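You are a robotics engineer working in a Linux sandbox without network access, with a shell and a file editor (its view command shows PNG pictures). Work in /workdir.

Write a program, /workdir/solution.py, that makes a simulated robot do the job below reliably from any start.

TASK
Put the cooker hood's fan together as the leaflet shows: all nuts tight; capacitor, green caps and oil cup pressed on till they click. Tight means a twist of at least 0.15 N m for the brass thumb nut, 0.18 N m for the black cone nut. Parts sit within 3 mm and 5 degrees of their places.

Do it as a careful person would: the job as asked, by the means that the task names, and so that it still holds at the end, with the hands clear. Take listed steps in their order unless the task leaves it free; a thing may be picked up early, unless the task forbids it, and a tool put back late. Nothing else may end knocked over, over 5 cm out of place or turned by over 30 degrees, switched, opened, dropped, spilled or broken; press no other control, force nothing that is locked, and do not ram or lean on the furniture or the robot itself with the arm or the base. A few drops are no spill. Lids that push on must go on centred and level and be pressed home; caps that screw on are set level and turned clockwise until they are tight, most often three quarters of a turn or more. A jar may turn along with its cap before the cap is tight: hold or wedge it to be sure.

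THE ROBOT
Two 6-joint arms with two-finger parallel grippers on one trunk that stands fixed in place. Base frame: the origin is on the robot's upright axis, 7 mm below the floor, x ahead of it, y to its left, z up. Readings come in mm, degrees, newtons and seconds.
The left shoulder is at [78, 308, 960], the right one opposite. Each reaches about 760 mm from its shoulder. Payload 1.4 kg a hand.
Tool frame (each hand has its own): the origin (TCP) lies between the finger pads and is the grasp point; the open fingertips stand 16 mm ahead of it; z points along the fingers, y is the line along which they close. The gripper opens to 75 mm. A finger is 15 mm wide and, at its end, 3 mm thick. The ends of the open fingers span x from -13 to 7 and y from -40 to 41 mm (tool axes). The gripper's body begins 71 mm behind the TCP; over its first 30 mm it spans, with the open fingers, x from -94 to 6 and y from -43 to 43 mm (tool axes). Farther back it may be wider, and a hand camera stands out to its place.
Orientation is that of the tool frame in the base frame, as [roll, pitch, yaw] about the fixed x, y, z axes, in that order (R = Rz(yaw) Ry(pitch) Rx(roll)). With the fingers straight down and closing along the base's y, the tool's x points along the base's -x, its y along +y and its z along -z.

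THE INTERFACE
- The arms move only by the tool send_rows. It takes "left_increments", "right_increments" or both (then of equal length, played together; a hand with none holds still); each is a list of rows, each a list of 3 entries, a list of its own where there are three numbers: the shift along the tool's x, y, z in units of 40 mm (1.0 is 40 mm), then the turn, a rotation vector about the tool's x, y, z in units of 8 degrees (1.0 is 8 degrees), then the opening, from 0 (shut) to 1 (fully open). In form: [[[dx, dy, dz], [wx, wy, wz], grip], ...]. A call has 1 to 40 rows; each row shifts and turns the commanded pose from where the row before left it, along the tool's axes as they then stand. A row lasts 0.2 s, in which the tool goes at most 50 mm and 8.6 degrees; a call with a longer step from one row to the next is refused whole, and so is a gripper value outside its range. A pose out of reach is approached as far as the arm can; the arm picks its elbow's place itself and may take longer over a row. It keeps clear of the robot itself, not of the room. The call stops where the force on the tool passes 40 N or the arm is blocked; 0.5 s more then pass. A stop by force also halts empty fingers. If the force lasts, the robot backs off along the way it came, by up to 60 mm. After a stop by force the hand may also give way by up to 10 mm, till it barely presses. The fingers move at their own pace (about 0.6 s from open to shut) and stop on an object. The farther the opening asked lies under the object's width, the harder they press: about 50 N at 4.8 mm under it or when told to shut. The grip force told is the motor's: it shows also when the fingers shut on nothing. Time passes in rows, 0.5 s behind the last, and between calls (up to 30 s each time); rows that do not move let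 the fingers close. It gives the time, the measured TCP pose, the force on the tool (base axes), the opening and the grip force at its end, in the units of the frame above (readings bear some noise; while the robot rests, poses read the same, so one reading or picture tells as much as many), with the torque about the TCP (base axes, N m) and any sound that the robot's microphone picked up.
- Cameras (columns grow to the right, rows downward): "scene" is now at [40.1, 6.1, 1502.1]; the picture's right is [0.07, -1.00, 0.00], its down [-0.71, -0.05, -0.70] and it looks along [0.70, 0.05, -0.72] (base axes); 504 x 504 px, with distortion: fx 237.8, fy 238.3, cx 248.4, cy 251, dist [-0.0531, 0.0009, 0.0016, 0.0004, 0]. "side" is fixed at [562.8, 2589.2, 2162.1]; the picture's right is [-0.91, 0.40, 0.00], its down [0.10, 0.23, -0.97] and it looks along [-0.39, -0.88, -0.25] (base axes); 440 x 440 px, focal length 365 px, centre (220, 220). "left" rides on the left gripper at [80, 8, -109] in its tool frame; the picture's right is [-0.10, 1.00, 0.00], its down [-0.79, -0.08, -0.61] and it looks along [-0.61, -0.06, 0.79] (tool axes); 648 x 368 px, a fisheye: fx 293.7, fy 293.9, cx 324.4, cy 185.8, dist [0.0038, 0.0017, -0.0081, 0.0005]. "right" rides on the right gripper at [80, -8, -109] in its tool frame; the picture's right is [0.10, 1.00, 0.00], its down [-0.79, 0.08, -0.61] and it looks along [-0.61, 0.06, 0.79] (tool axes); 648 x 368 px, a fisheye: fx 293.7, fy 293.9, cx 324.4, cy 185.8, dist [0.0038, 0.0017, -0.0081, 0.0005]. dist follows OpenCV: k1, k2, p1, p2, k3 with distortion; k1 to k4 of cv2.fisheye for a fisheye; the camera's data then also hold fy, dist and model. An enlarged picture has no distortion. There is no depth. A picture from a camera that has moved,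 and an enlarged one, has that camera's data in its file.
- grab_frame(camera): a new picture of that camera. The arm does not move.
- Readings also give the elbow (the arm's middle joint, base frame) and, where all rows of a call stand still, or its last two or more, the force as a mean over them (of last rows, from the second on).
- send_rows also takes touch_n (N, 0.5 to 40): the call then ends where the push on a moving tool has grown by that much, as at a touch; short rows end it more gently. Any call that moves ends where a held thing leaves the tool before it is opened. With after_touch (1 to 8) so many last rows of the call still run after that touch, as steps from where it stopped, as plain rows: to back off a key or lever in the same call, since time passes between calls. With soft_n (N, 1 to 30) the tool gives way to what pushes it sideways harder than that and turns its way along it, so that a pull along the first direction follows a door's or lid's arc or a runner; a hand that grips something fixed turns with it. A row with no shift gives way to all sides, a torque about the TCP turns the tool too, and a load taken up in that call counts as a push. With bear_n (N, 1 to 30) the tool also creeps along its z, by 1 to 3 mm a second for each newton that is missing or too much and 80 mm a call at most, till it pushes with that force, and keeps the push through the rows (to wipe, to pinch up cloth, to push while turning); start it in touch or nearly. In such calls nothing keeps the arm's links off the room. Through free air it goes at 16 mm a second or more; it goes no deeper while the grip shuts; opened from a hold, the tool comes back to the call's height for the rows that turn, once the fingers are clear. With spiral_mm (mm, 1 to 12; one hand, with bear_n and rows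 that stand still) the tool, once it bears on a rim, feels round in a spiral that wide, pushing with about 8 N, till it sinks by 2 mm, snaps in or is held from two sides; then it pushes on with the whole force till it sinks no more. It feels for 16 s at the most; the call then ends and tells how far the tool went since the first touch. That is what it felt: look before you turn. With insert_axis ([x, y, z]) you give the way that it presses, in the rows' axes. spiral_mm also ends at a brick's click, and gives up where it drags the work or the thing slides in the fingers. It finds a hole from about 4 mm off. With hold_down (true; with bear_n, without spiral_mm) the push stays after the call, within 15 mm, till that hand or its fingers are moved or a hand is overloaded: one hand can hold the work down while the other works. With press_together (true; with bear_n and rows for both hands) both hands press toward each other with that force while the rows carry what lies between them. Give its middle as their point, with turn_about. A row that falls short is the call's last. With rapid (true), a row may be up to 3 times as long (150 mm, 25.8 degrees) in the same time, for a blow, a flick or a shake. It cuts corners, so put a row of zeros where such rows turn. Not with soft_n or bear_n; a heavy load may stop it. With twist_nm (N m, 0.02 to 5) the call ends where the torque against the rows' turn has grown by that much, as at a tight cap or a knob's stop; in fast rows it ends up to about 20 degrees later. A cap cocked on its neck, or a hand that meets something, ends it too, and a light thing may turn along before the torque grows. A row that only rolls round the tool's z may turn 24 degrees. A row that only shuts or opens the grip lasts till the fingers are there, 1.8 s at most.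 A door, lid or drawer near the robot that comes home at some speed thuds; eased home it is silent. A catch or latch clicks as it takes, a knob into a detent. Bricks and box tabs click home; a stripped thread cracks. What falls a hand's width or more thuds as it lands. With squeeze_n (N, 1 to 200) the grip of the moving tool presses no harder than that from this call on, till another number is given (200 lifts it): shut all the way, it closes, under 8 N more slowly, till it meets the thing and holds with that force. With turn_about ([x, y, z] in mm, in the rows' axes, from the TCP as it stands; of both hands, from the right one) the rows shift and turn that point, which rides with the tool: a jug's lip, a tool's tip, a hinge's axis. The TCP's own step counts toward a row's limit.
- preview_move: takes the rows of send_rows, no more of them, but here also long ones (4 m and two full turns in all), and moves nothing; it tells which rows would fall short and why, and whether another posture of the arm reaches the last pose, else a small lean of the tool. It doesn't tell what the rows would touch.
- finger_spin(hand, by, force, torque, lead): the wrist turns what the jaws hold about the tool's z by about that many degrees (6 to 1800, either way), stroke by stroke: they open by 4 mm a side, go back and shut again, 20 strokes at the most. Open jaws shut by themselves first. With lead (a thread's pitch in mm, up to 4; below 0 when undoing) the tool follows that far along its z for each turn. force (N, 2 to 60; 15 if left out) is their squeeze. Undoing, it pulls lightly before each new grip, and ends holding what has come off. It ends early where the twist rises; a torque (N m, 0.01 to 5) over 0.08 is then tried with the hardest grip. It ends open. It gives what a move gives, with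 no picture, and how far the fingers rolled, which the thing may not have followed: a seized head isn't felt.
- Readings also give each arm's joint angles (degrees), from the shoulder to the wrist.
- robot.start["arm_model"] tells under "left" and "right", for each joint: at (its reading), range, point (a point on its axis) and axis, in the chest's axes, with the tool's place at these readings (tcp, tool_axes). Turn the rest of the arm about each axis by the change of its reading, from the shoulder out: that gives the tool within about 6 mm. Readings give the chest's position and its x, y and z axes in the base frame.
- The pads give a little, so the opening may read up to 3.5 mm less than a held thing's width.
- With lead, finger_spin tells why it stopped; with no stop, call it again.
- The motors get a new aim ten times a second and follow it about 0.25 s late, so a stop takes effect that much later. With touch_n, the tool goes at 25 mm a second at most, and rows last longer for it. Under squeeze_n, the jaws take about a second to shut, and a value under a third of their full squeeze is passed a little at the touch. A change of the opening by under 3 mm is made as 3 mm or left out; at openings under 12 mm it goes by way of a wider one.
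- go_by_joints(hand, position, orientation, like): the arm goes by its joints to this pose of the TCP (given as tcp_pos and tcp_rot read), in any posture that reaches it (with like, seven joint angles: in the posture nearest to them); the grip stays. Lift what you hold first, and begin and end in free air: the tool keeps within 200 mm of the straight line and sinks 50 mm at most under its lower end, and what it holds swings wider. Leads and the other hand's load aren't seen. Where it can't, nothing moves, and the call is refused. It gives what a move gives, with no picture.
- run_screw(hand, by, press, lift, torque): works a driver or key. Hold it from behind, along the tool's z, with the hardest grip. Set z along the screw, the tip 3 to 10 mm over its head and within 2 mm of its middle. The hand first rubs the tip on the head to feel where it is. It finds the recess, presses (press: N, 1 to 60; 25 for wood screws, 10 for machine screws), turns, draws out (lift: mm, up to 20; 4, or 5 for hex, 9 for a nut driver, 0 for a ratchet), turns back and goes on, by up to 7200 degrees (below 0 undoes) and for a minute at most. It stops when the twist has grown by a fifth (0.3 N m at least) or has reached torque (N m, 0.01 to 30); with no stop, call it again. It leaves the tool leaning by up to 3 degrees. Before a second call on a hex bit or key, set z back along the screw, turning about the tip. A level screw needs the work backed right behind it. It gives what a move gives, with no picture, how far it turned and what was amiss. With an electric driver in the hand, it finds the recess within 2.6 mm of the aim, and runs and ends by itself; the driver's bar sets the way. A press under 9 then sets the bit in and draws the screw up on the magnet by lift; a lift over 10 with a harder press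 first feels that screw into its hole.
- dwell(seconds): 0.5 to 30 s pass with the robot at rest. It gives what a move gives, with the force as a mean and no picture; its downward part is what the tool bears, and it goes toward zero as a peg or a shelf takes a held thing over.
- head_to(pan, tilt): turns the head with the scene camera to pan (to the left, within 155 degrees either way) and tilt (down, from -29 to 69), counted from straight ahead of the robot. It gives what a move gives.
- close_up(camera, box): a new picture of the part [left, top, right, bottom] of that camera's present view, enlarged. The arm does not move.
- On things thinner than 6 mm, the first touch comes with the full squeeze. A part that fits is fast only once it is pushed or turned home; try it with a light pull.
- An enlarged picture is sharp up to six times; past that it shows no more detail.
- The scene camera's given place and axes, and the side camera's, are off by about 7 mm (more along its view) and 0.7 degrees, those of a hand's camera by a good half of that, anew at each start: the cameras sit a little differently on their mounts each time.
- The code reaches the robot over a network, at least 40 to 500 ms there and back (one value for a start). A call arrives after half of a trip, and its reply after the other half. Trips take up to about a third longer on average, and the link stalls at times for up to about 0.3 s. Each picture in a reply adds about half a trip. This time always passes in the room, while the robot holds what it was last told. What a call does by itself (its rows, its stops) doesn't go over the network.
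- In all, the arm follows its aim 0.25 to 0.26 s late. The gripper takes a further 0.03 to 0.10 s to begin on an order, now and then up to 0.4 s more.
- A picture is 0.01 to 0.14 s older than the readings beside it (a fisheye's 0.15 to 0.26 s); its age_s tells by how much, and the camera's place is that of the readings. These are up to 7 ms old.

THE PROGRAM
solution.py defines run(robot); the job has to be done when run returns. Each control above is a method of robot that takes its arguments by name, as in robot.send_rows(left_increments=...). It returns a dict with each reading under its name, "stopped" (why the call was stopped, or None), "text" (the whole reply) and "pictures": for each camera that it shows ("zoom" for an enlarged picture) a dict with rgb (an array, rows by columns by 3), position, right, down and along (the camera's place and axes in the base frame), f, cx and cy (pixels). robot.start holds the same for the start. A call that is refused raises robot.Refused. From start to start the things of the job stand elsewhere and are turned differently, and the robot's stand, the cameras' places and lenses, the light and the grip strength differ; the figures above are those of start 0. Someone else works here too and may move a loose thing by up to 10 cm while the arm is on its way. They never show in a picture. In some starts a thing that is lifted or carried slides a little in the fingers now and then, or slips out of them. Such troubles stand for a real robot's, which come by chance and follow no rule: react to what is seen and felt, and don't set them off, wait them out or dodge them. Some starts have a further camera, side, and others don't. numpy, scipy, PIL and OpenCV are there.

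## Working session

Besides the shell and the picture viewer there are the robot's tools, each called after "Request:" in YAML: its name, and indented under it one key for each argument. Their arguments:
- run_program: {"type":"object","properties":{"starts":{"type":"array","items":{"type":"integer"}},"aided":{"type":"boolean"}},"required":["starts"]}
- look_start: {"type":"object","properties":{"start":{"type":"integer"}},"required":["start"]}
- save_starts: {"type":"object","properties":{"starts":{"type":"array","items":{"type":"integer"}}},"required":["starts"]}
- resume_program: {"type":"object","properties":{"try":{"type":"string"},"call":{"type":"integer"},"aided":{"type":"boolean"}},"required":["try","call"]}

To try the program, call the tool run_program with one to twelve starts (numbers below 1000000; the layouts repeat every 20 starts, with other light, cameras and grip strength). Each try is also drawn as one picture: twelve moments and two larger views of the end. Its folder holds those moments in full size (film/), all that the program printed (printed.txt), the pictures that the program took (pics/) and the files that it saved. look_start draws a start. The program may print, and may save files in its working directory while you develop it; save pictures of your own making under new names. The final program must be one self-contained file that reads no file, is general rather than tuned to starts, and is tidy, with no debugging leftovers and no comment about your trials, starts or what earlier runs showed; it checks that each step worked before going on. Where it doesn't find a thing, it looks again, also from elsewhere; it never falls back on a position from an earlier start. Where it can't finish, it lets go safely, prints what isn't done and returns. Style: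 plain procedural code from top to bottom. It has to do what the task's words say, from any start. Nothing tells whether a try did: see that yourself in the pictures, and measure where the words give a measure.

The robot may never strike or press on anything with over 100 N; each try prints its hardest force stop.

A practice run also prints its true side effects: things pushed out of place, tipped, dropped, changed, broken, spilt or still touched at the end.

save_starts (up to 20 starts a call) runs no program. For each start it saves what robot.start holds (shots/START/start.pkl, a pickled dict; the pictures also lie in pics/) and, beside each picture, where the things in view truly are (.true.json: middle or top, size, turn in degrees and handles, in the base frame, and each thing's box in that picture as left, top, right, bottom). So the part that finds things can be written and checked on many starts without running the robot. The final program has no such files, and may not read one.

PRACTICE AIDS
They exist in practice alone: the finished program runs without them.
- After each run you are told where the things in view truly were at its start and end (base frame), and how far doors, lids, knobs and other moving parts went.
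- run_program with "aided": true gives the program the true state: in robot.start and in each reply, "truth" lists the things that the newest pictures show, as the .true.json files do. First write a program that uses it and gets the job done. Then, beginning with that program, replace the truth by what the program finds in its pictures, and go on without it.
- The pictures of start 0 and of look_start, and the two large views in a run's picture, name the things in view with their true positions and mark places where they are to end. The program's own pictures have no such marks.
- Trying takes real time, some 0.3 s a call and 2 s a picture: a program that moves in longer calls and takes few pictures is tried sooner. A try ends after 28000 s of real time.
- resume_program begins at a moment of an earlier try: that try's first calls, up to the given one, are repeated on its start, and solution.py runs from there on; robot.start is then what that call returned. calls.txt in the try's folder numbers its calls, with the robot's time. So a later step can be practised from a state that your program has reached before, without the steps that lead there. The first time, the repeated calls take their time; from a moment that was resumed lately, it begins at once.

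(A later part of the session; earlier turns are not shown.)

```bash
cd /workdir && cat src/m8_handle.py
```

```text
# ------------------------------------------------------ picking and setting down

# For each kind: the width that is gripped, the height of the pads on the part,
# the least height of the fingertips, and the squeeze in newtons.
GRIPS = {'capacitor': (18, 20, 14, 200), 'rubber mount': (20, 6, 2, 12), 'motor': (52, 18, 9, 200),
         'thumb nut': (22, 12.5, 4, 200), 'spacer': (18, 6, 2, 30), 'impeller': (24, 11, 6.6, 200),
         'cone nut': (27.5, 8, 2, 200), 'housing': (3, 116, 111.6, 200), 'green cap': (16, 9, 2.5, 30),
         'grease guard': (36, 35, 31.1, 200), 'oil cup': (46, 13, 4, 30)}
COLLAR_RADIUS = 51.5
AZIMUTHS = range(0, 360, 15)
UPRIGHT_TILTS = (12, 18, 6, 24, 0, 30, 36, 42, 48, 54, -12, -24, -36)


def is_endwise(kind, grasp):
    """A grasp is its azimuth, its tilt and a side: of the housing's collar, or of another part's two ends."""
    return kind != 'housing' and grasp[2] != 0


def facing(kind, grasp):
    return rot_z(grasp[0]) @ rot_x(90 * grasp[2] * is_endwise(kind, grasp))


def grasp_pose(kind, grasp):
    """The tool's pose in the part's frame."""
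    _, tilt, side = grasp
    _, height, floor, _ = GRIPS[kind]
    axes = facing(kind, grasp) @ rot_y(-tilt) @ FINGERS_DOWN
    if is_endwise(kind, grasp):
        return pose(axes, SHAPES[kind]['centre'] - axes @ PAD)
    tips = 6 * abs(axes[2, 2]) + 6.3 * abs(axes[2, 0])
    if abs(tilt) < 70:
        height = max(height, floor + tips)
    elif abs(tilt) > 110:
        height = min(height, SHAPES[kind]['height'] - 2 - tips)
    return pose(axes, height * UP + side * COLLAR_RADIUS * axes[:, 1] - axes @ PAD)


def grip_width(kind, grasp):
    if is_endwise(kind, grasp):
        return SHAPES[kind]['height']
    return 32 if kind == 'capacitor' and grasp[0] % 180 else GRIPS[kind][0]


def open_width(kind, grasp):
    return grip_width(kind, grasp) + (20 if kind == 'housing' else 12)


def posture_cost(hand, tools, width, points, least=3.5):
    """How awkward these poses of the tool are, or None where one is out of reach or touches something."""
    joints = list(itertools.takewhile(lambda q: q is not None, (joints_for(hand, tool, 1) for tool in tools)))
    if len(joints) < len(tools):
        return None
    if min(clearance(tool, width, points) for tool in tools) < least:
        return None
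    gap = min(gap_to_hand(apply(invert(tool), points), width + 4) for tool in tools)
    return 1.5 * max(0, 10 - min(map(room_in_joints, joints))) + 2 * max(0, 8 - gap) + 0.04 * abs(joints[0][5])


def levelled(part):
    """A round part's frame, spun about its axis so that its y is level."""
    frame = part['pose']
    if part['kind'] in YAW_PERIOD or abs(frame[2, 2]) > 0.997:
        return frame
    return frame @ pose(rot_z(heading(frame[2])))


def picking_pose(kind, frame, grasp):
    """The tool's pose on a loose part, raised or shifted by what the fingertips need; None if that is too much."""
    tool = frame @ grasp_pose(kind, grasp)
    tips = np.vstack([finger_corners(width, side)[:12] for side in (1, -1)
                      for width in (grip_width(kind, grasp), open_width(kind, grasp))])
    by_curved_sides = kind != 'capacitor' and abs(frame[2, 2]) < 0.7 and not is_endwise(kind, grasp)
    highest = min(apply(tool, PAD)[2] + (-1 if by_curved_sides else 4.5), apply(frame, SHAPES[kind]['skin'])[:, 2].max() - 4)
    for rise in np.arange(0, max(highest - apply(tool, tips)[:, 2].min(), 0.1), 0.5):
        for aside in (0, 1, -1):
            moved = shifted(tool, rise * UP + aside * min(3 * rise, 3.5) * np.cross(tool[:3, 1], UP))
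            if gap_to_ground(apply(moved, tips)) > 3.6 - WORLD['slack']:
                return moved
    return None


def pick_cost(hand, kind, frame, grasp, points):
    nominal = frame @ grasp_pose(kind, grasp)
    if abs(nominal[2, 1]) > 0.45 or joints_for(hand, nominal) is None:
        return None
    if is_endwise(kind, grasp) and frame[2, :3] @ facing(kind, grasp)[:, 0] > -0.8:
        return None
    tool = picking_pose(kind, frame, grasp)
    if tool is None:
        return None
    tools = [shifted(tool, rise * UP) for rise in (0, 12, 28)]
    cost = posture_cost(hand, tools, open_width(kind, grasp), points, (2.3 if kind in BIG_KINDS else 3.5) - WORLD['slack'])
    return cost and (cost + 2 * length((tool - nominal)[:3, 3]) + 0.3 * abs(angle_between(tool[:3, 0], UP) - 102)
                     + 15 * abs(tool[2, 1]) + 10 * is_endwise(kind, grasp))


def grasps_of(kind, tilts):
    azimuths = range(0, 360, 90) if kind == 'capacitor' else AZIMUTHS
    sides = (1, -1) if kind == 'housing' else (0,)
    endwise = itertools.product((0, 90, 180, 270), [tilt for tilt in tilts if tilt > 0], (1, -1))
    return list(itertools.product(azimuths, tilts, sides)) + list(endwise) * (90 in tilts)


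def picks(hand, part, frame, tilts, *but):
    """The grasps with which this hand can take a part that lies at frame, the best first."""
    points = obstacles(*but, *[part] * (part['kind'] not in BIG_KINDS), near=frame[:3, 3])
    costs = [(pick_cost(hand, part['kind'], frame, grasp, points), grasp) for grasp in grasps_of(part['kind'], tilts)]
    return sorted(item for item in costs if item[0] is not None)


def sight_part(hand, part, extra):
    """Refines a loose part's pose from where the hand is now; tells whether it is there."""
    kind = part['kind']
    view, blockers = photograph(hand, middle_of(part), SHAPES[kind]['size'] + 12), blockers_for(hand, part)
    found = fit(view, model_of(kind), part['pose'], part['doubt'] + extra, blockers, widths=(7, 4, 2.5, 1.5, 1))
    note('sight part', view['n'], found['score'], difference(found['pose'], part['pose']))  #DEV
    show(view, 'part %.2f' % found['score'], (model_of(kind), found['pose'], blockers))  #DEV
    if found['score'] < least_score(kind) - 0.08:
        return False
    part['pose'], part['doubt'] = found['pose'], found['doubt']
    return True


def in_base_axes(tool, doubt):
    axes = np.kron(np.eye(2), tool[:3, :3])
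    return axes @ doubt @ axes.T


def sight_load(hand, view):
    """Measures how the part sits in the fingers, where it may have slid or turned."""
    arm = ARM[hand]
    tool, model = tool_now(hand), model_of(arm['part']['kind'])
    expected, blockers = tool @ arm['hold'], blockers_for(hand)[:-1]
    found = fit(view, model, expected, in_base_axes(tool, spread(0.6, 0.4, 0.6, 0.6, 1.5, 0.6)), blockers, expected)
    if found['score'] < arm['sharpness'] - 0.08:
        doubt = in_base_axes(tool, spread(3, 0.5, 3, 2, 6, 2))
        guesses = [turned_about(shifted(expected, -drop * UP), apply(tool, PAD), rotation_of(turn * tool[:3, 1]))
                   for drop in np.arange(0, min(0.7 * model[0][0]['height'], 22), 7) for turn in (-16, -8, 0, 8, 16)]
        fits = [fit(view, model, frame, doubt, blockers, widths=(9, 6, 4, 2.5, 1.5, 1)) for frame in guesses]
        best = max(fits, key=lambda other: other['support'])
        found = best if best['score'] > found['score'] + 0.04 else found
    note('load', view['n'], found['score'], difference(invert(tool) @ found['pose'], arm['hold']))  #DEV
    arm['hold'], arm['sharpness'] = invert(tool) @ found['pose'], max(found['score'], arm['sharpness'] - 0.04)
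    return found['score'] > 0.35


def photograph_load(hand):
    shape, hold = load_of(hand)
    return photograph(hand, apply(tool_now(hand) @ hold, 0.4 * shape['centre']), 1.1 * shape['size'] + 16)


def is_holding(hand):
    """Whether the part is still between the fingers. If not, it is taken to lie below them."""
    arm, part = ARM[hand], ARM[hand]['part']
    if part and abs(arm['width'] - arm['held_width']) > min(3.5, 0.6 * arm['held_width']):
        note('LOST', arm['part']['kind'], arm['width'], arm['held_width'])  #DEV
        let_go(hand, 12)
        lowest = apply(part['pose'], SHAPES[part['kind']]['skin'])[:, 2].min()
        part['pose'] = shifted(part['pose'], (levels_near(middle_of(part), 2)[-1] - lowest) * UP)
    return arm['part'] is not None


def close_on(hand, part, width, squeeze):
    """Shuts the jaws on a part, and tells whether they hold something of this width."""
    arm = ARM[hand]
    set_jaws(hand, 0, squeeze)
    note('closed', part['kind'], arm['width'], width)  #DEV
    if not max(0.6, width - 4.5) < arm['width'] < width + 2.5:
        set_jaws(hand, width + 12)
        return False
    hold = invert(tool_now(hand)) @ pose_of(part)
    arm.update(part=part, hold=hold, first_hold=hold, held_width=arm['width'], sharpness=0.75)
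    return True


def let_go(hand, extra):
    arm = ARM[hand]
    part, arm['part'] = arm['part'], None
    part['pose'], part['doubt'] = tool_now(hand) @ arm['hold'], spread(1, 1, 1, 3, 3, 3)
    set_jaws(hand, arm['held_width'] + extra)


def rise(hand, height, speed=12):
    return glide(hand, shifted(tool_now(hand), height * UP), speed)


def lift(hand, height):
    """Raises the hand, and learns a big part's weight from how far the arm falls short."""
    part, goal = ARM[hand]['part'], shifted(tool_now(hand), height * UP)
    wanted = joints_for(hand, goal, -2.5)
    for _ in range(3):
        glide(hand, goal)
        if wanted is None or part is None or part['kind'] not in BIG_KINDS:
            break
        sag = sag_per_newton(hand, wanted)
        extra = sag @ (wanted - ARM[hand]['q']) / (sag @ sag)
        part['weight'] = min(max(part.get('weight', 0) + extra, 0), 10)
        note('weight', part['weight'], wanted - ARM[hand]['q'], sag)  #DEV
        if extra < 1.5:
            break


def take_hold(hand, part, grasp):
    """Grips a part where it lies; tells whether the hand has it."""
    arm, kind = ARM[hand], part['kind']
    note('PICK', hand, kind, grasp, part['pose'][:3, 3])  #DEV
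    arm['opening'] = open_width(kind, grasp)
    tool = picking_pose(kind, part['pose'], grasp)
    if tool is None or not travel(hand, joints_for(hand, shifted(tool, 28 * UP), -3)):
        return False
    grip = invert(part['pose']) @ tool
    if not sight_part(hand, part, spread(2, 2, 1, 1, 1, 1)):
        WORLD['surprise'] = middle_of(part)
        return False
    arrived = glide(hand, part['pose'] @ grip, 8)
    trim(hand, part['pose'] @ grip, 1)
    if arrived and sight_part(hand, part, spread(1, 1, 0.3, 0.5, 0.5, 0.5)):
        trim(hand, part['pose'] @ grip, 0.8)
        note('at grasp', difference(part['pose'] @ grip, tool_now(hand)))  #DEV
        if is_near(hand, part['pose'] @ grip, 5) and close_on(hand, part, grip_width(kind, grasp), GRIPS[kind][3]):
            pads = apply(arm['hold'] @ grip, PAD)
            squared = turned_about(arm['hold'], pads, swing((arm['hold'] @ grip)[:3, 1], (0, 1, 0)))
            arm['hold'] = shifted(squared, (0, -pads[1], 0))
            view = photograph_load(hand)
            sight_load(hand, view)
            show(view, 'held', (model_of(kind), tool_now(hand) @ arm['hold']))  #DEV
            return True
    WORLD['surprise'] = middle_of(part)
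    rise(hand, 28)
    return False


def pick(hand, part, grasp):
    if take_hold(hand, part, grasp):
        lift(hand, 28)
    return is_holding(hand)


def free_spots(part, hands):
    """Flat places with room for a part, those that suit these hands first."""
    shape = SHAPES[part['kind']]
    girth = shape['girth' if part['kind'] in BIG_KINDS else 'size']
    foot = min(girth, 81)
    points = obstacles(part)
    needed = np.where(points[:, 2] > WORLD['table'] + 55, girth, foot)
    spots = []
    for depth in np.arange(WORLD['edge'], WORLD['foot'][1], 25):
        for across in np.arange(WORLD['right'] - 125, WORLD['left'], 25):
            spot = apply(WORLD['bench'], (depth, across, 0))
            room = (np.hypot(*(points - spot).T[:2]) - needed).min()
            levels = levels_near(spot, foot + 12)
            off_plate = np.abs(apply(invert(WORLD['plate']['pose']), spot)[:2]).max() > PLATE_SLAB[0]
            if room > 22 and len(levels) == 1 and off_plate and abs(across) > 130 + girth and on_bench(spot, foot + 45):
                strain = sum(abs(length((spot - shoulder(hand))[:2]) - 370) for hand in hands)
                spots.append((strain - 2 * min(room, 90), (*spot[:2], levels[0])))
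    chosen = []
    for _, spot in sorted(spots):
        if all(math.dist(spot, other) > 45 for other in chosen):
            chosen.append(np.array(spot))
    return chosen[:14]


def setting_down(hand, part, grasp, quarters, spots, wanted):
    """Where a part in this grasp can be set down so that wanted holds: the tool's pose, or None.

    quarters is 0 for upright, 1 or -1 for on its side, and 2 or -2 for upside down.
    """
    kind = part['kind']
    tilt = grasp[1]
    exact = tilt - 90 * quarters
    pitches = [pitch for pitch in dict.fromkeys((exact, min(max(exact, -35), 46)))
               if abs(pitch - exact) < (3 if kind in BIG_KINDS else 14) and -46 < pitch < 70]
    if is_endwise(kind, grasp) and quarters != 1:
        return None
    grip, centre = grasp_pose(kind, grasp), SHAPES[kind]['centre']
    for spot, pitch in itertools.product(spots, pitches):
        points = obstacles(part, near=spot)
        for yaw in heading(spot - shoulder(hand)) + np.array([0, 25, -25, 50, -50, 75, -75, 100, -100]):
            released, resting = [rot_z(yaw) @ rot_y(angle) @ facing(kind, grasp).T for angle in (tilt - pitch, 90 * quarters)]
            tool = pose(released, spot + resting_height(kind, released) * UP - released @ centre) @ grip
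            frame = pose(resting, spot + resting_height(kind, resting) * UP - resting @ centre)
            cost = posture_cost(hand, [shifted(tool, height * UP) for height in (2.5, 30)], open_width(kind, grasp), points)
            if cost is not None and cost < 12 and wanted(frame):
                return tool @ invert(grip)
    return None


def room_below(hand, level):
    """How far the hand can sink till its load is at this level, or till it nears the ground itself."""
    arm, tool = ARM[hand], tool_now(hand)
    corners = np.vstack([BODY_CORNERS, finger_corners(arm['width'], 1), finger_corners(arm['width'], -1)])
    lowest = apply(tool @ arm['hold'], SHAPES[arm['part']['kind']]['skin'])[:, 2].min()
    return min(lowest - level, gap_to_ground(apply(tool, corners)) - 2.5)


def set_down(hand, frame):
    """Sets the held part down at frame and lets go of it, unless something is in the way."""
    arm = ARM[hand]
    note('SET DOWN', hand, frame[:3, 3], tilt_of(frame))  #DEV
    level = apply(frame, SHAPES[arm['part']['kind']]['skin'])[:, 2].min()
    pivoted = angle_between(arm['hold'][:3, 2], arm['first_hold'][:3, 2]) > 12
    above = joints_for(hand, shifted(frame @ invert(arm['first_hold' if pivoted else 'hold']), 22 * UP), -3)
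    if not (travel(hand, above) and is_holding(hand)):
        return
    sight_load(hand, photograph_load(hand))
    for _ in range(3):
        drop = room_below(hand, level)
        if drop < 4:
            trim(hand, shifted(tool_now(hand), -drop * UP), 0.6, 2)
            break
        rise(hand, 1 - drop, 6)
    note('down', room_below(hand, level))  #DEV
    if room_below(hand, level) < 14:
        let_go(hand, 12)
    else:
        WORLD['surprise'] = frame[:3, 3]
    rise(hand, 30)


def put_aside(hand, grasp):
    """Empties a hand: its part goes to a free spot, or else back to where it was taken from."""
    for attempt in range(4):
        if not is_holding(hand):
            return
        part = ARM[hand]['part']
        small = part['kind'] not in BIG_KINDS
        if small:
            review()
        spots = free_spots(part, [hand])[3 * attempt:]
        targets = (setting_down(hand, part, grasp, quarters, spots, lambda frame: True)
                   for quarters in (0, small * round(grasp[1] / 90)))
        set_down(hand, next((target for target in targets if target is not None), part['pose']))
    if is_holding(hand):
        raise RuntimeError('there is no room to set the %s down' % ARM[hand]['part']['kind'])


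def tilts_near(frame):
    return [tilt for tilt in range(-174, 181, 6) if abs(abs(tilt) - tilt_of(frame)) < 56]


def regrasp(part, placers, wanted):
    """Takes a part and sets it down nearer to upright, or else where it is easier to get at."""
    frame = part['pose'] = levelled(part)
    lying = round(tilt_of(frame) / 90)
    options = {hand: picks(hand, part, frame, tilts_near(frame)) for hand in SIDE}

    def can_be_turned_up(at):
        tilts = (48, 54, -48, -42) if tilt_of(at) < 135 else (144, 138, -138, -132)
        return any(picks(hand, part, at, tilts) for hand in placers)

    aims = [(0, wanted), (1, can_be_turned_up), (2, can_be_turned_up)][:lying + 1] + [(lying, lambda at: True)]
    for turns, suits in aims:
        for hand in sorted(SIDE, key=lambda hand: options[hand][:1] or [(999,)]):
            spots = free_spots(part, {hand, placers[0]}) if options[hand] else []
            best = {grasp[1:]: (cost, grasp) for cost, grasp in reversed(options[hand])}
            for _, grasp in sorted(best.values()):
                target = setting_down(hand, part, grasp, turns if grasp[1] > 0 else -turns, spots, suits)
                if target is not None:
                    if pick(hand, part, grasp):
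                        set_down(hand, target)
                        put_aside(hand, grasp)
                    return True
    note('NO REGRASP', part['kind'], {hand: len(options[hand]) for hand in SIDE})  #DEV
    return False


def move_away(part):
    hands = sorted(SIDE, key=lambda hand: reach_to(hand, part))
    return not inspect(part) or regrasp(part, hands, lambda at: length((at - part['pose'])[:2, 3]) > 90)


def make_room_for(part):
    """Moves the loose neighbour that keeps most grasps off a part."""
    frame = levelled(part)

    def grasps_without(*others):
        return sum(len(picks(hand, part, frame, tilts_near(frame), *others)) for hand in SIDE)

    def distance(other):
        return length(middle_of(other) - middle_of(part)) - SHAPES[other['kind']]['girth']

    others = sorted([other for other in loose() if other is not part and distance(other) < 170], key=distance)
    if grasps_without(*others) > grasps_without():
        move_away(max(others, key=grasps_without))
```

```bash
cd /workdir && cat src/m8b_seat.py
```

```text
# ------------------------------------------------------------- seating a part

# The leaflet's steps: the kind, its places on the plate, its height over the table
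# when it is home, and its height when it first meets what it goes on.
STEPS = {'capacitor': ([(89.7, -85)], 12, 22.5), 'rubber mount': (STUDS, 12, 37.6), 'motor': ([AXIS], 24, 37.6),
         'thumb nut': (STUDS, 28, 37.6), 'spacer': ([AXIS], 58, 97), 'impeller': ([AXIS], 70, 97),
         'cone nut': ([AXIS], 88, 97), 'housing': ([AXIS], 12, 26.6), 'green cap': (POSTS, 120.7, 131.6),
         'grease guard': ([AXIS], 125.7, 134), 'oil cup': ([AXIS], 153.3, 167.7)}
CLICKING = ('capacitor', 'green cap', 'oil cup')
SCREWED = {'thumb nut': 0.15, 'cone nut': 0.18}      # the twist, in N m, that counts as tight
CENTRED_ON = {'spacer': 'motor', 'impeller': 'motor', 'cone nut': 'motor', 'grease guard': 'housing',
              'oil cup': 'grease guard'}
MATING_RING = {'motor': (62, 0), 'housing': (100, 105), 'grease guard': (49, 0)}    # radius and height


def fitted(kind=None):
    return [part for part in things() if 'seat' in part and kind in (None, part['kind'])]


def loose(kind=None):
    return [part for part in things(WORLD['plate']) if 'seat' not in part and kind in (None, part['kind'])]


def home_of(kind, place):
    """A part's place in the plate's frame."""
    if kind in CENTRED_ON:
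        place = fitted(CENTRED_ON[kind])[0]['seat'][:2, 3]
    return pose(np.eye(3), (*place, STEPS[kind][1]))


def over(seat, height):
    """The pose above a seat at this height over the table."""
    return WORLD['plate']['pose'] @ pose(seat[:3, :3], (*seat[:2, 3], height))


def approach_height(kind, seat):
    """The height at which a part clears all that stands round its place."""
    standing = np.vstack([apply(part.get('seat', np.eye(4)), SHAPES[part['kind']]['skin'])
                          for part in [WORLD['plate']] + fitted()])
    near = np.hypot(*(standing - seat[:3, 3]).T[:2]) < SHAPES[kind]['girth'] + 8
    return standing[near, 2].max() + 16


def placings(hand, kind, home):
    """The cost and the azimuth on the plate of the best way to seat a part in each class of grasp."""
    top = approach_height(kind, home)
    frames = [over(home, height) for height in np.linspace(home[2, 3], top, 3 + int((top - home[2, 3]) / 45))]
    points = obstacles(near=frames[1][:3, 3] + 60 * UP)
    best = {}
    for grasp in grasps_of(kind, UPRIGHT_TILTS):
        azimuth, tilt, side = grasp
        grip = grasp_pose(kind, grasp)
        cost = posture_cost(hand, [frame @ grip for frame in frames], open_width(kind, grasp) - 3, points, 1.5)
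        if cost is not None:
            cost += abs(tilt - 12) * (1 if kind in CLICKING else 0.5)
            key = azimuth % YAW_PERIOD.get(kind, 15), tilt, side
            best[key] = min(best.get(key, (math.inf,)), (cost, azimuth))
    return best


def best_transfer(part, frame, ways):
    """The best hand and grasp with which a part goes from frame straight to its seat, or None."""
    options = []
    for hand in SIDE:
        for cost, grasp in picks(hand, part, frame, {key[1] for key in ways[hand]}):
            key = grasp[0] % YAW_PERIOD.get(part['kind'], 15), *grasp[1:]
            if key in ways[hand]:
                options.append((cost + ways[hand][key][0], hand, grasp, ways[hand][key][1] - grasp[0]))
    return min(options, default=None)


def sight_assembly(hand, view, doubt, *but):
    """Measures where the plate, with all that is on it, lies as this hand sees it."""
    plate = WORLD['plate']
    parts = [part for part in fitted() if part['home'] and all(part is not other for other in but)]
    model = model_of('plate') + [(SHAPES[part['kind']], part['seat']) for part in parts]
    blockers = blockers_for(hand, plate, *parts)
    found = fit(view, model, plate['pose'], doubt, blockers, widths=(5, 3, 2, 1.3, 1))
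    note('assembly', view['n'], found['score'], difference(found['pose'], plate['pose']))  #DEV
    DEV['assembly'] = (model, found['pose'], blockers)  #DEV
    if found['score'] > 0.35:
        plate['pose'], plate['doubt'] = found['pose'], found['doubt']
    return found['score'] > 0.35


def level_plate():
    frame = WORLD['plate']['pose']
    WORLD['plate']['pose'] = pose(rot_z(heading(frame[:3, 0])), (*frame[:2, 3], WORLD['table']))


def sight_widely(hand, *but):
    """A first, wide look at the assembly from a new posture."""
    level_plate()
    top = max([part['seat'][2, 3] for part in fitted()], default=0)
    behind_housing = (ARM[hand]['part'] or {}).get('kind') == 'housing'
    view = photograph(hand, apply(WORLD['plate']['pose'], (10 + 0.6 * top) * UP), 400 if behind_housing else 200)
    seen = sight_assembly(hand, view, spread(2, 2, 1, 0.3, 0.3, 0.5), *but)
    show(view, 'wide', DEV['assembly'])  #DEV
    return seen


def sight_joint(hand, sway=0.4):
    """Looks closely at the held part and at its place together. Such a look tells little of the distance."""
    view, depth = photograph_load(hand), np.r_[0.95 * sway * unit(sight_line(hand)), 0, 0, 0]
    sight_assembly(hand, view, WORLD['plate']['doubt'] + spread(*[sway] * 3, *[sway / 6] * 3) - np.outer(depth, depth))
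    sight_load(hand, view)
    show(view, 'joint', DEV['assembly'], (model_of(ARM[hand]['part']['kind']), tool_now(hand) @ ARM[hand]['hold']))  #DEV


def misfit(hand, seat):
    """The shift that takes the held part's holes to the tips that go into them, and the turn."""
    kind = ARM[hand]['part']['kind']
    ring = pose(np.eye(3), MATING_RING.get(kind, (0, 0))[1] * UP)
    here, goal = tool_now(hand) @ ARM[hand]['hold'] @ ring, over(seat, STEPS[kind][2]) @ ring
    error = difference(goal, here)
    if kind not in YAW_PERIOD:
        error[3:] = vector_of(swing(here[:3, 2], goal[:3, 2]))
    return error


def mating_point(hand):
    """The middle of the held part's holes, in the tool's frame."""
    return apply(ARM[hand]['hold'], MATING_RING.get(ARM[hand]['part']['kind'], (0, 0))[1] * UP)


def shift_load(hand, step, speed=6):
    tool = tool_now(hand)
    return glide(hand, shifted(turned_about(tool, apply(tool, mating_point(hand)), rotation_of(step[3:])), step[:3]), speed)


def aiming_step(hand, seat, offset):
    """By how much a turn of the shoulder joint alone would miss the place, and the joint step that mends it."""
    kind = ARM[hand]['part']['kind']
    radius = MATING_RING.get(kind, (20,))[0]
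    error = misfit(hand, seat)
    gap, hover = -error[2], 2.5 + radius * math.radians(length(error[3:5]) + tilt_of(seat))
    arc = jacobian(hand, ARM[hand]['q'], mating_point(hand))[:3, 1]
    error[:3] -= arc * error[2] / arc[2] - offset
    yaw_lever = radius * (kind in YAW_PERIOD)
    step = correction(hand, error, mating_point(hand), yaw_lever)
    step[1] += (hover - gap) / arc[2]
    step[1] *= not -1.8 < step[1] * arc[2] < 1
    return math.hypot(*error[:2], yaw_lever * math.radians(error[5]), max(0, gap - hover - 2.5)), step


def line_up(hand, seat, offset):
    """Nudges the held part till it hovers in line with its place, as the camera confirms."""
    for look in range(4):
        for _ in range(9):
            miss, step = aiming_step(hand, seat, offset)
            if miss < 0.3 + 0.1 * look:
                break
            nudge(hand, np.clip(step, -2.5, 2.5))
        if look == 0:
            sight_widely(hand)
        sight_joint(hand)
        note('lined up', look, aiming_step(hand, seat, offset)[0], misfit(hand, seat))  #DEV
        if aiming_step(hand, seat, offset)[0] < 0.45 + 0.1 * look:
            break


def land(hand, seat, depth):
    """Lowers the part with the shoulder joint alone, so that the other joints keep their aim."""
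    arm = ARM[hand]
    rest, shoulder_joint = at_rest(hand, arm['q']), np.eye(6)[1]
    turn = (misfit(hand, seat)[2] - depth) / jacobian(hand, arm['q'], mating_point(hand))[2, 1] + 0.8
    send(hand, [rest + shoulder_joint * (drag(hand, arm['q'])[1] + turn * t) for t in np.linspace(0, 1, 8)])


def hover_over(hand, seat, offset):
    """Brings the held part square over its place, first sideways and then down; tells whether it got there."""
    sight_joint(hand)
    for _ in range(3):
        error = misfit(hand, seat)
        if -error[2] < 36 or length(error[:2]) < 3 and length(error[3:5]) < 2:
            break
        shift_load(hand, error * (1, 1, 0, 1, 1, 1))
        sight_joint(hand, 0.8)
    for hover in (30, 8, 8):
        error = misfit(hand, seat)
        if -error[2] > hover + 6 or hover == 8 and (length(error[3:5]) > 1.2 or length(error[:2]) > 4):
            shift_load(hand, error + np.r_[hover * UP + offset, 0, 0, 0], 10)
            if -misfit(hand, seat)[2] > hover + 20:
                note('HELD UP', misfit(hand, seat))  #DEV
                return False
            if -error[2] > hover + 15:
                sight_widely(hand)
    sight_joint(hand, 0.8)
    if not is_holding(hand) or length(misfit(hand, seat)[3:5]) > 6:
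        return False
    line_up(hand, seat, offset)
    return True


def sight_line(hand):
    """The line from the camera to the held part, along which its place is least sure, for each level mm."""
    line = apply(tool_now(hand), mating_point(hand)) - camera_now(hand)[:3, 3]
    return line / length(line[:2])


def slip_on(hand, seat, offset):
    """Lands the held part on its stud, shaft or rim, and tells whether it went on. Rubber needs a wiggle."""
    if not hover_over(hand, seat, offset):
        return False
    land(hand, seat, 5)
    sight_joint(hand, 1.2)
    rubber = ARM[hand]['part']['kind'] == 'rubber mount'
    if rubber and misfit(hand, seat)[2] < 6.5:
        note('WIGGLE', misfit(hand, seat))  #DEV
        push(hand, *[rot_z(angle) @ (2.5, 0, -3.5) for angle in (0, 90, 180, 270)], -4 * UP)
        sight_joint(hand, 1.2)
    error = misfit(hand, seat)
    note('LANDED', ARM[hand]['part']['kind'], DEV['n'], error, ARM[hand]['force'])  #DEV
    return error[2] > (5.8 if rubber else 2.5) and length(error[:2]) < (4 if rubber else 2.8) and length(error[3:5]) < 10


def start_nut(hand, seat, offset):
    """Lands a nut a little short of its thread and slides it on till it drops; tells whether it did."""
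    away = sight_line(hand) * (1, 1, 0)
    if not hover_over(hand, seat, offset - 0.5 * away):
        return False
    land(hand, seat, 2)
    push(hand, 2.2 * away - 2 * UP, -2 * UP)
    sight_joint(hand, 1.2)
    error = misfit(hand, seat)[:3]
    error -= sight_line(hand) * np.clip(error @ away, -2.2, 2.2)
    note('LANDED', ARM[hand]['part']['kind'], DEV['n'], misfit(hand, seat), error, ARM[hand]['force'])  #DEV
    return error[2] > 1 and length(error[:2]) < 1.5


def wedge_in(hand, seat, offset):
    """Dips a corner of the capacitor into its socket, slides it into the socket's corner and rights it there."""
    axes = over(seat, 0)[:3, :2]
    signs = np.where((shoulder(hand) - over(seat, 0)[:3, 3]) @ axes > 0, 1, -1)
    along, across = (axes * signs).T
    leaning = seat @ pose(rotation_of((-8 * signs[1], 5 * signs[0], 0)))
    if not hover_over(hand, leaning, offset - 5 * (along + across)):
        return False
    land(hand, leaning, 1)
    push(hand, *[a * along + b * across for a, b in ((2, 2), (3.5, 3.5), (5, 1), (1, 5), (2, 2))])
    sight_joint(hand, 1.2)
    tool, before = tool_now(hand), misfit(hand, seat)
    corner = min(apply(tool @ ARM[hand]['hold'], SHAPES['capacitor']['skin']), key=lambda point: point[2])
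    if length(before[:2]) < 4:
        bear_along(hand, turned_about(tool, corner, rotation_of(before[3:])), 1.8 * (along + across) - 2 * UP, 1)
        push(hand, -5 * UP)
        sight_joint(hand, 1.5)
    error = misfit(hand, seat)
    note('LANDED capacitor', DEV['n'], before, error, ARM[hand]['force'])  #DEV
    return error[2] - before[2] > 2.2 and length((error - before)[:2]) < 2


def engage(hand, seat):
    """Gets the held part started on its place. A miss leaves it at a known height, which tells how far off it was."""
    kind, offset = ARM[hand]['part']['kind'], np.zeros(3)
    start = wedge_in if kind == 'capacitor' else start_nut if kind in SCREWED else slip_on
    for attempt in range(6):
        if start(hand, seat, offset):
            return True
        if not is_holding(hand):
            break
        sunk, line = misfit(hand, seat)[2], sight_line(hand)
        if attempt % 2 or kind == 'capacitor':
            offset = 0.3 * attempt * rot_z(137 * attempt)[:, 0]
        else:
            offset = np.clip((0.7 - sunk) / line[2], -1.8, 1.8) * line * (1, 1, 0)
        rise(hand, max(sunk, 0) + 6, 6)
    return False


def push_home(hand, seat):
    """Lowers the held part to its seat and presses it down, till it clicks if it is to click."""
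    kind = ARM[hand]['part']['kind']
    _, home, entry = STEPS[kind]
    shift_load(hand, misfit(hand, seat) * (0, 0, 1, 1, 1, 0) + np.r_[(home - entry) * UP, 0, 0, 0], 5)
    for force in (8, 14, 20, 26, 31) if kind in CLICKING else (5,):
        push(hand, -force * UP)
        note('bear', force, ARM[hand]['force'], misfit(hand, seat), ARM[hand]['width'])  #DEV
        if WORLD['clicked']:
            break
    relax(hand)


def centre_guard(hand):
    """Lifts the guard by the cup that has clicked onto it and sets it on the plate's axis; returns the cup's seat."""
    guard = fitted('grease guard')[0]
    guard.update(seat=pose(np.eye(3), STEPS['grease guard'][1] * UP), home=False)
    _, home, entry = STEPS['oil cup']
    seat = pose(np.eye(3), home * UP)
    sight_widely(hand)
    note('CENTRE?', misfit(hand, seat))  #DEV
    if length(misfit(hand, seat)[:2]) > 1.2:
        ARM[hand]['part']['weight'] = guard.get('weight', 1)
        for attempt in range(6):
            error = misfit(hand, seat) * (1, 1, 1, 0, 0, 0) + (0, 0, home + 3 - entry, 0, 0, 0)
            note('CENTRE', error)  #DEV
            if length(error[:2]) < 0.7 + 0.1 * attempt:
                break
            nudge(hand, correction(hand, np.clip(error, -3, 3), mating_point(hand)))
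            sight_widely(hand)
        land(hand, seat, entry - home - 2)
        relax(hand)
        sight_widely(hand); note('CENTRED', misfit(hand, seat))  #DEV
    return seat


def sight_seat(hand, part, sway):
    """Measures how a part sits on the assembly, and tells whether it is there at all."""
    kind = part['kind']
    view, blockers = photograph(hand, middle_of(part), 1.1 * SHAPES[kind]['size'] + 20), blockers_for(hand, part)
    sight_assembly(hand, view, WORLD['plate']['doubt'] + spread(*[sway] * 3, *[sway / 5] * 3), part)
    expected = over(part['goal'], part['seat'][2, 3])
    play = 0.03 * min(SHAPES[kind]['girth'], 30)
    found = fit(view, model_of(kind), expected, spread(play, play, 3, 2, 2, 1), blockers, widths=(7, 4, 2.5, 1.5, 1))
    show(view, 'seat %.2f' % found['score'], DEV['assembly'], (model_of(kind), found['pose'], blockers))  #DEV
    note('SEAT', kind, view['n'], found['score'], (invert(WORLD['plate']['pose']) @ found['pose'])[:3, 3], tilt_of(found['pose']))  #DEV
    if found['score'] > 0.4:
        part['seat'] = invert(WORLD['plate']['pose']) @ found['pose']
    return found['score'] > 0.4


def measure_seat(hand, part):
    return sight_widely(hand, part) and sight_seat(hand, part, 0.1)


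def is_centred(part):
    """Whether a part sits straight on its place. Each refit widens the bound by the doubt that is left."""
    error = difference(part['seat'], part['goal'])
    return length(error[:2]) < min(2.4 + 0.3 * part.get('refits', 0), 3) and length(error[3:]) < 4


def is_home(part):
    return is_centred(part) and part['seat'][2, 3] - part['goal'][2, 3] < 1.6


def leave_on(hand, seat):
    """Presses the held part home, unless it is to be screwed, and lets go if it stayed on; tells whether it did."""
    part = ARM[hand]['part']
    if part['kind'] in SCREWED:
        relax(hand)
    else:
        push_home(hand, seat)
        sight_joint(hand, 1.5)
        error = misfit(hand, seat)
        note('PUSHED', error)  #DEV
        on_tip = part['kind'] == 'rubber mount' and error[2] < 9
        if not WORLD['clicked'] and (on_tip or length(error[:2]) > 5 or length(error[3:5]) > 14):
            rise(hand, max(error[2], 0) + 15)
            return False
    if part['kind'] == 'oil cup' and WORLD['clicked']:
        seat = centre_guard(hand)
    let_go(hand, 18 if part['kind'] == 'housing' else 9)
    proud = max((part['pose'] - WORLD['plate']['pose'] @ seat)[2, 3], 0)
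    part.update(goal=seat, seat=shifted(seat, proud * UP), home=False)
    rise(hand, 25)
    return True


def put_on(hand, seat):
    """Carries the held part to its seat, puts it on and lets go; tells whether it went on."""
    height = approach_height(ARM[hand]['part']['kind'], seat)
    WORLD['clicked'] = False
    save_state('held%d' % DEV['calls'])  #DEV
    above = joints_for(hand, over(seat, height) @ invert(ARM[hand]['hold']), -3)
    return (travel(hand, above) and is_holding(hand) and sight_widely(hand)
            and engage(hand, seat) and leave_on(hand, seat))
```

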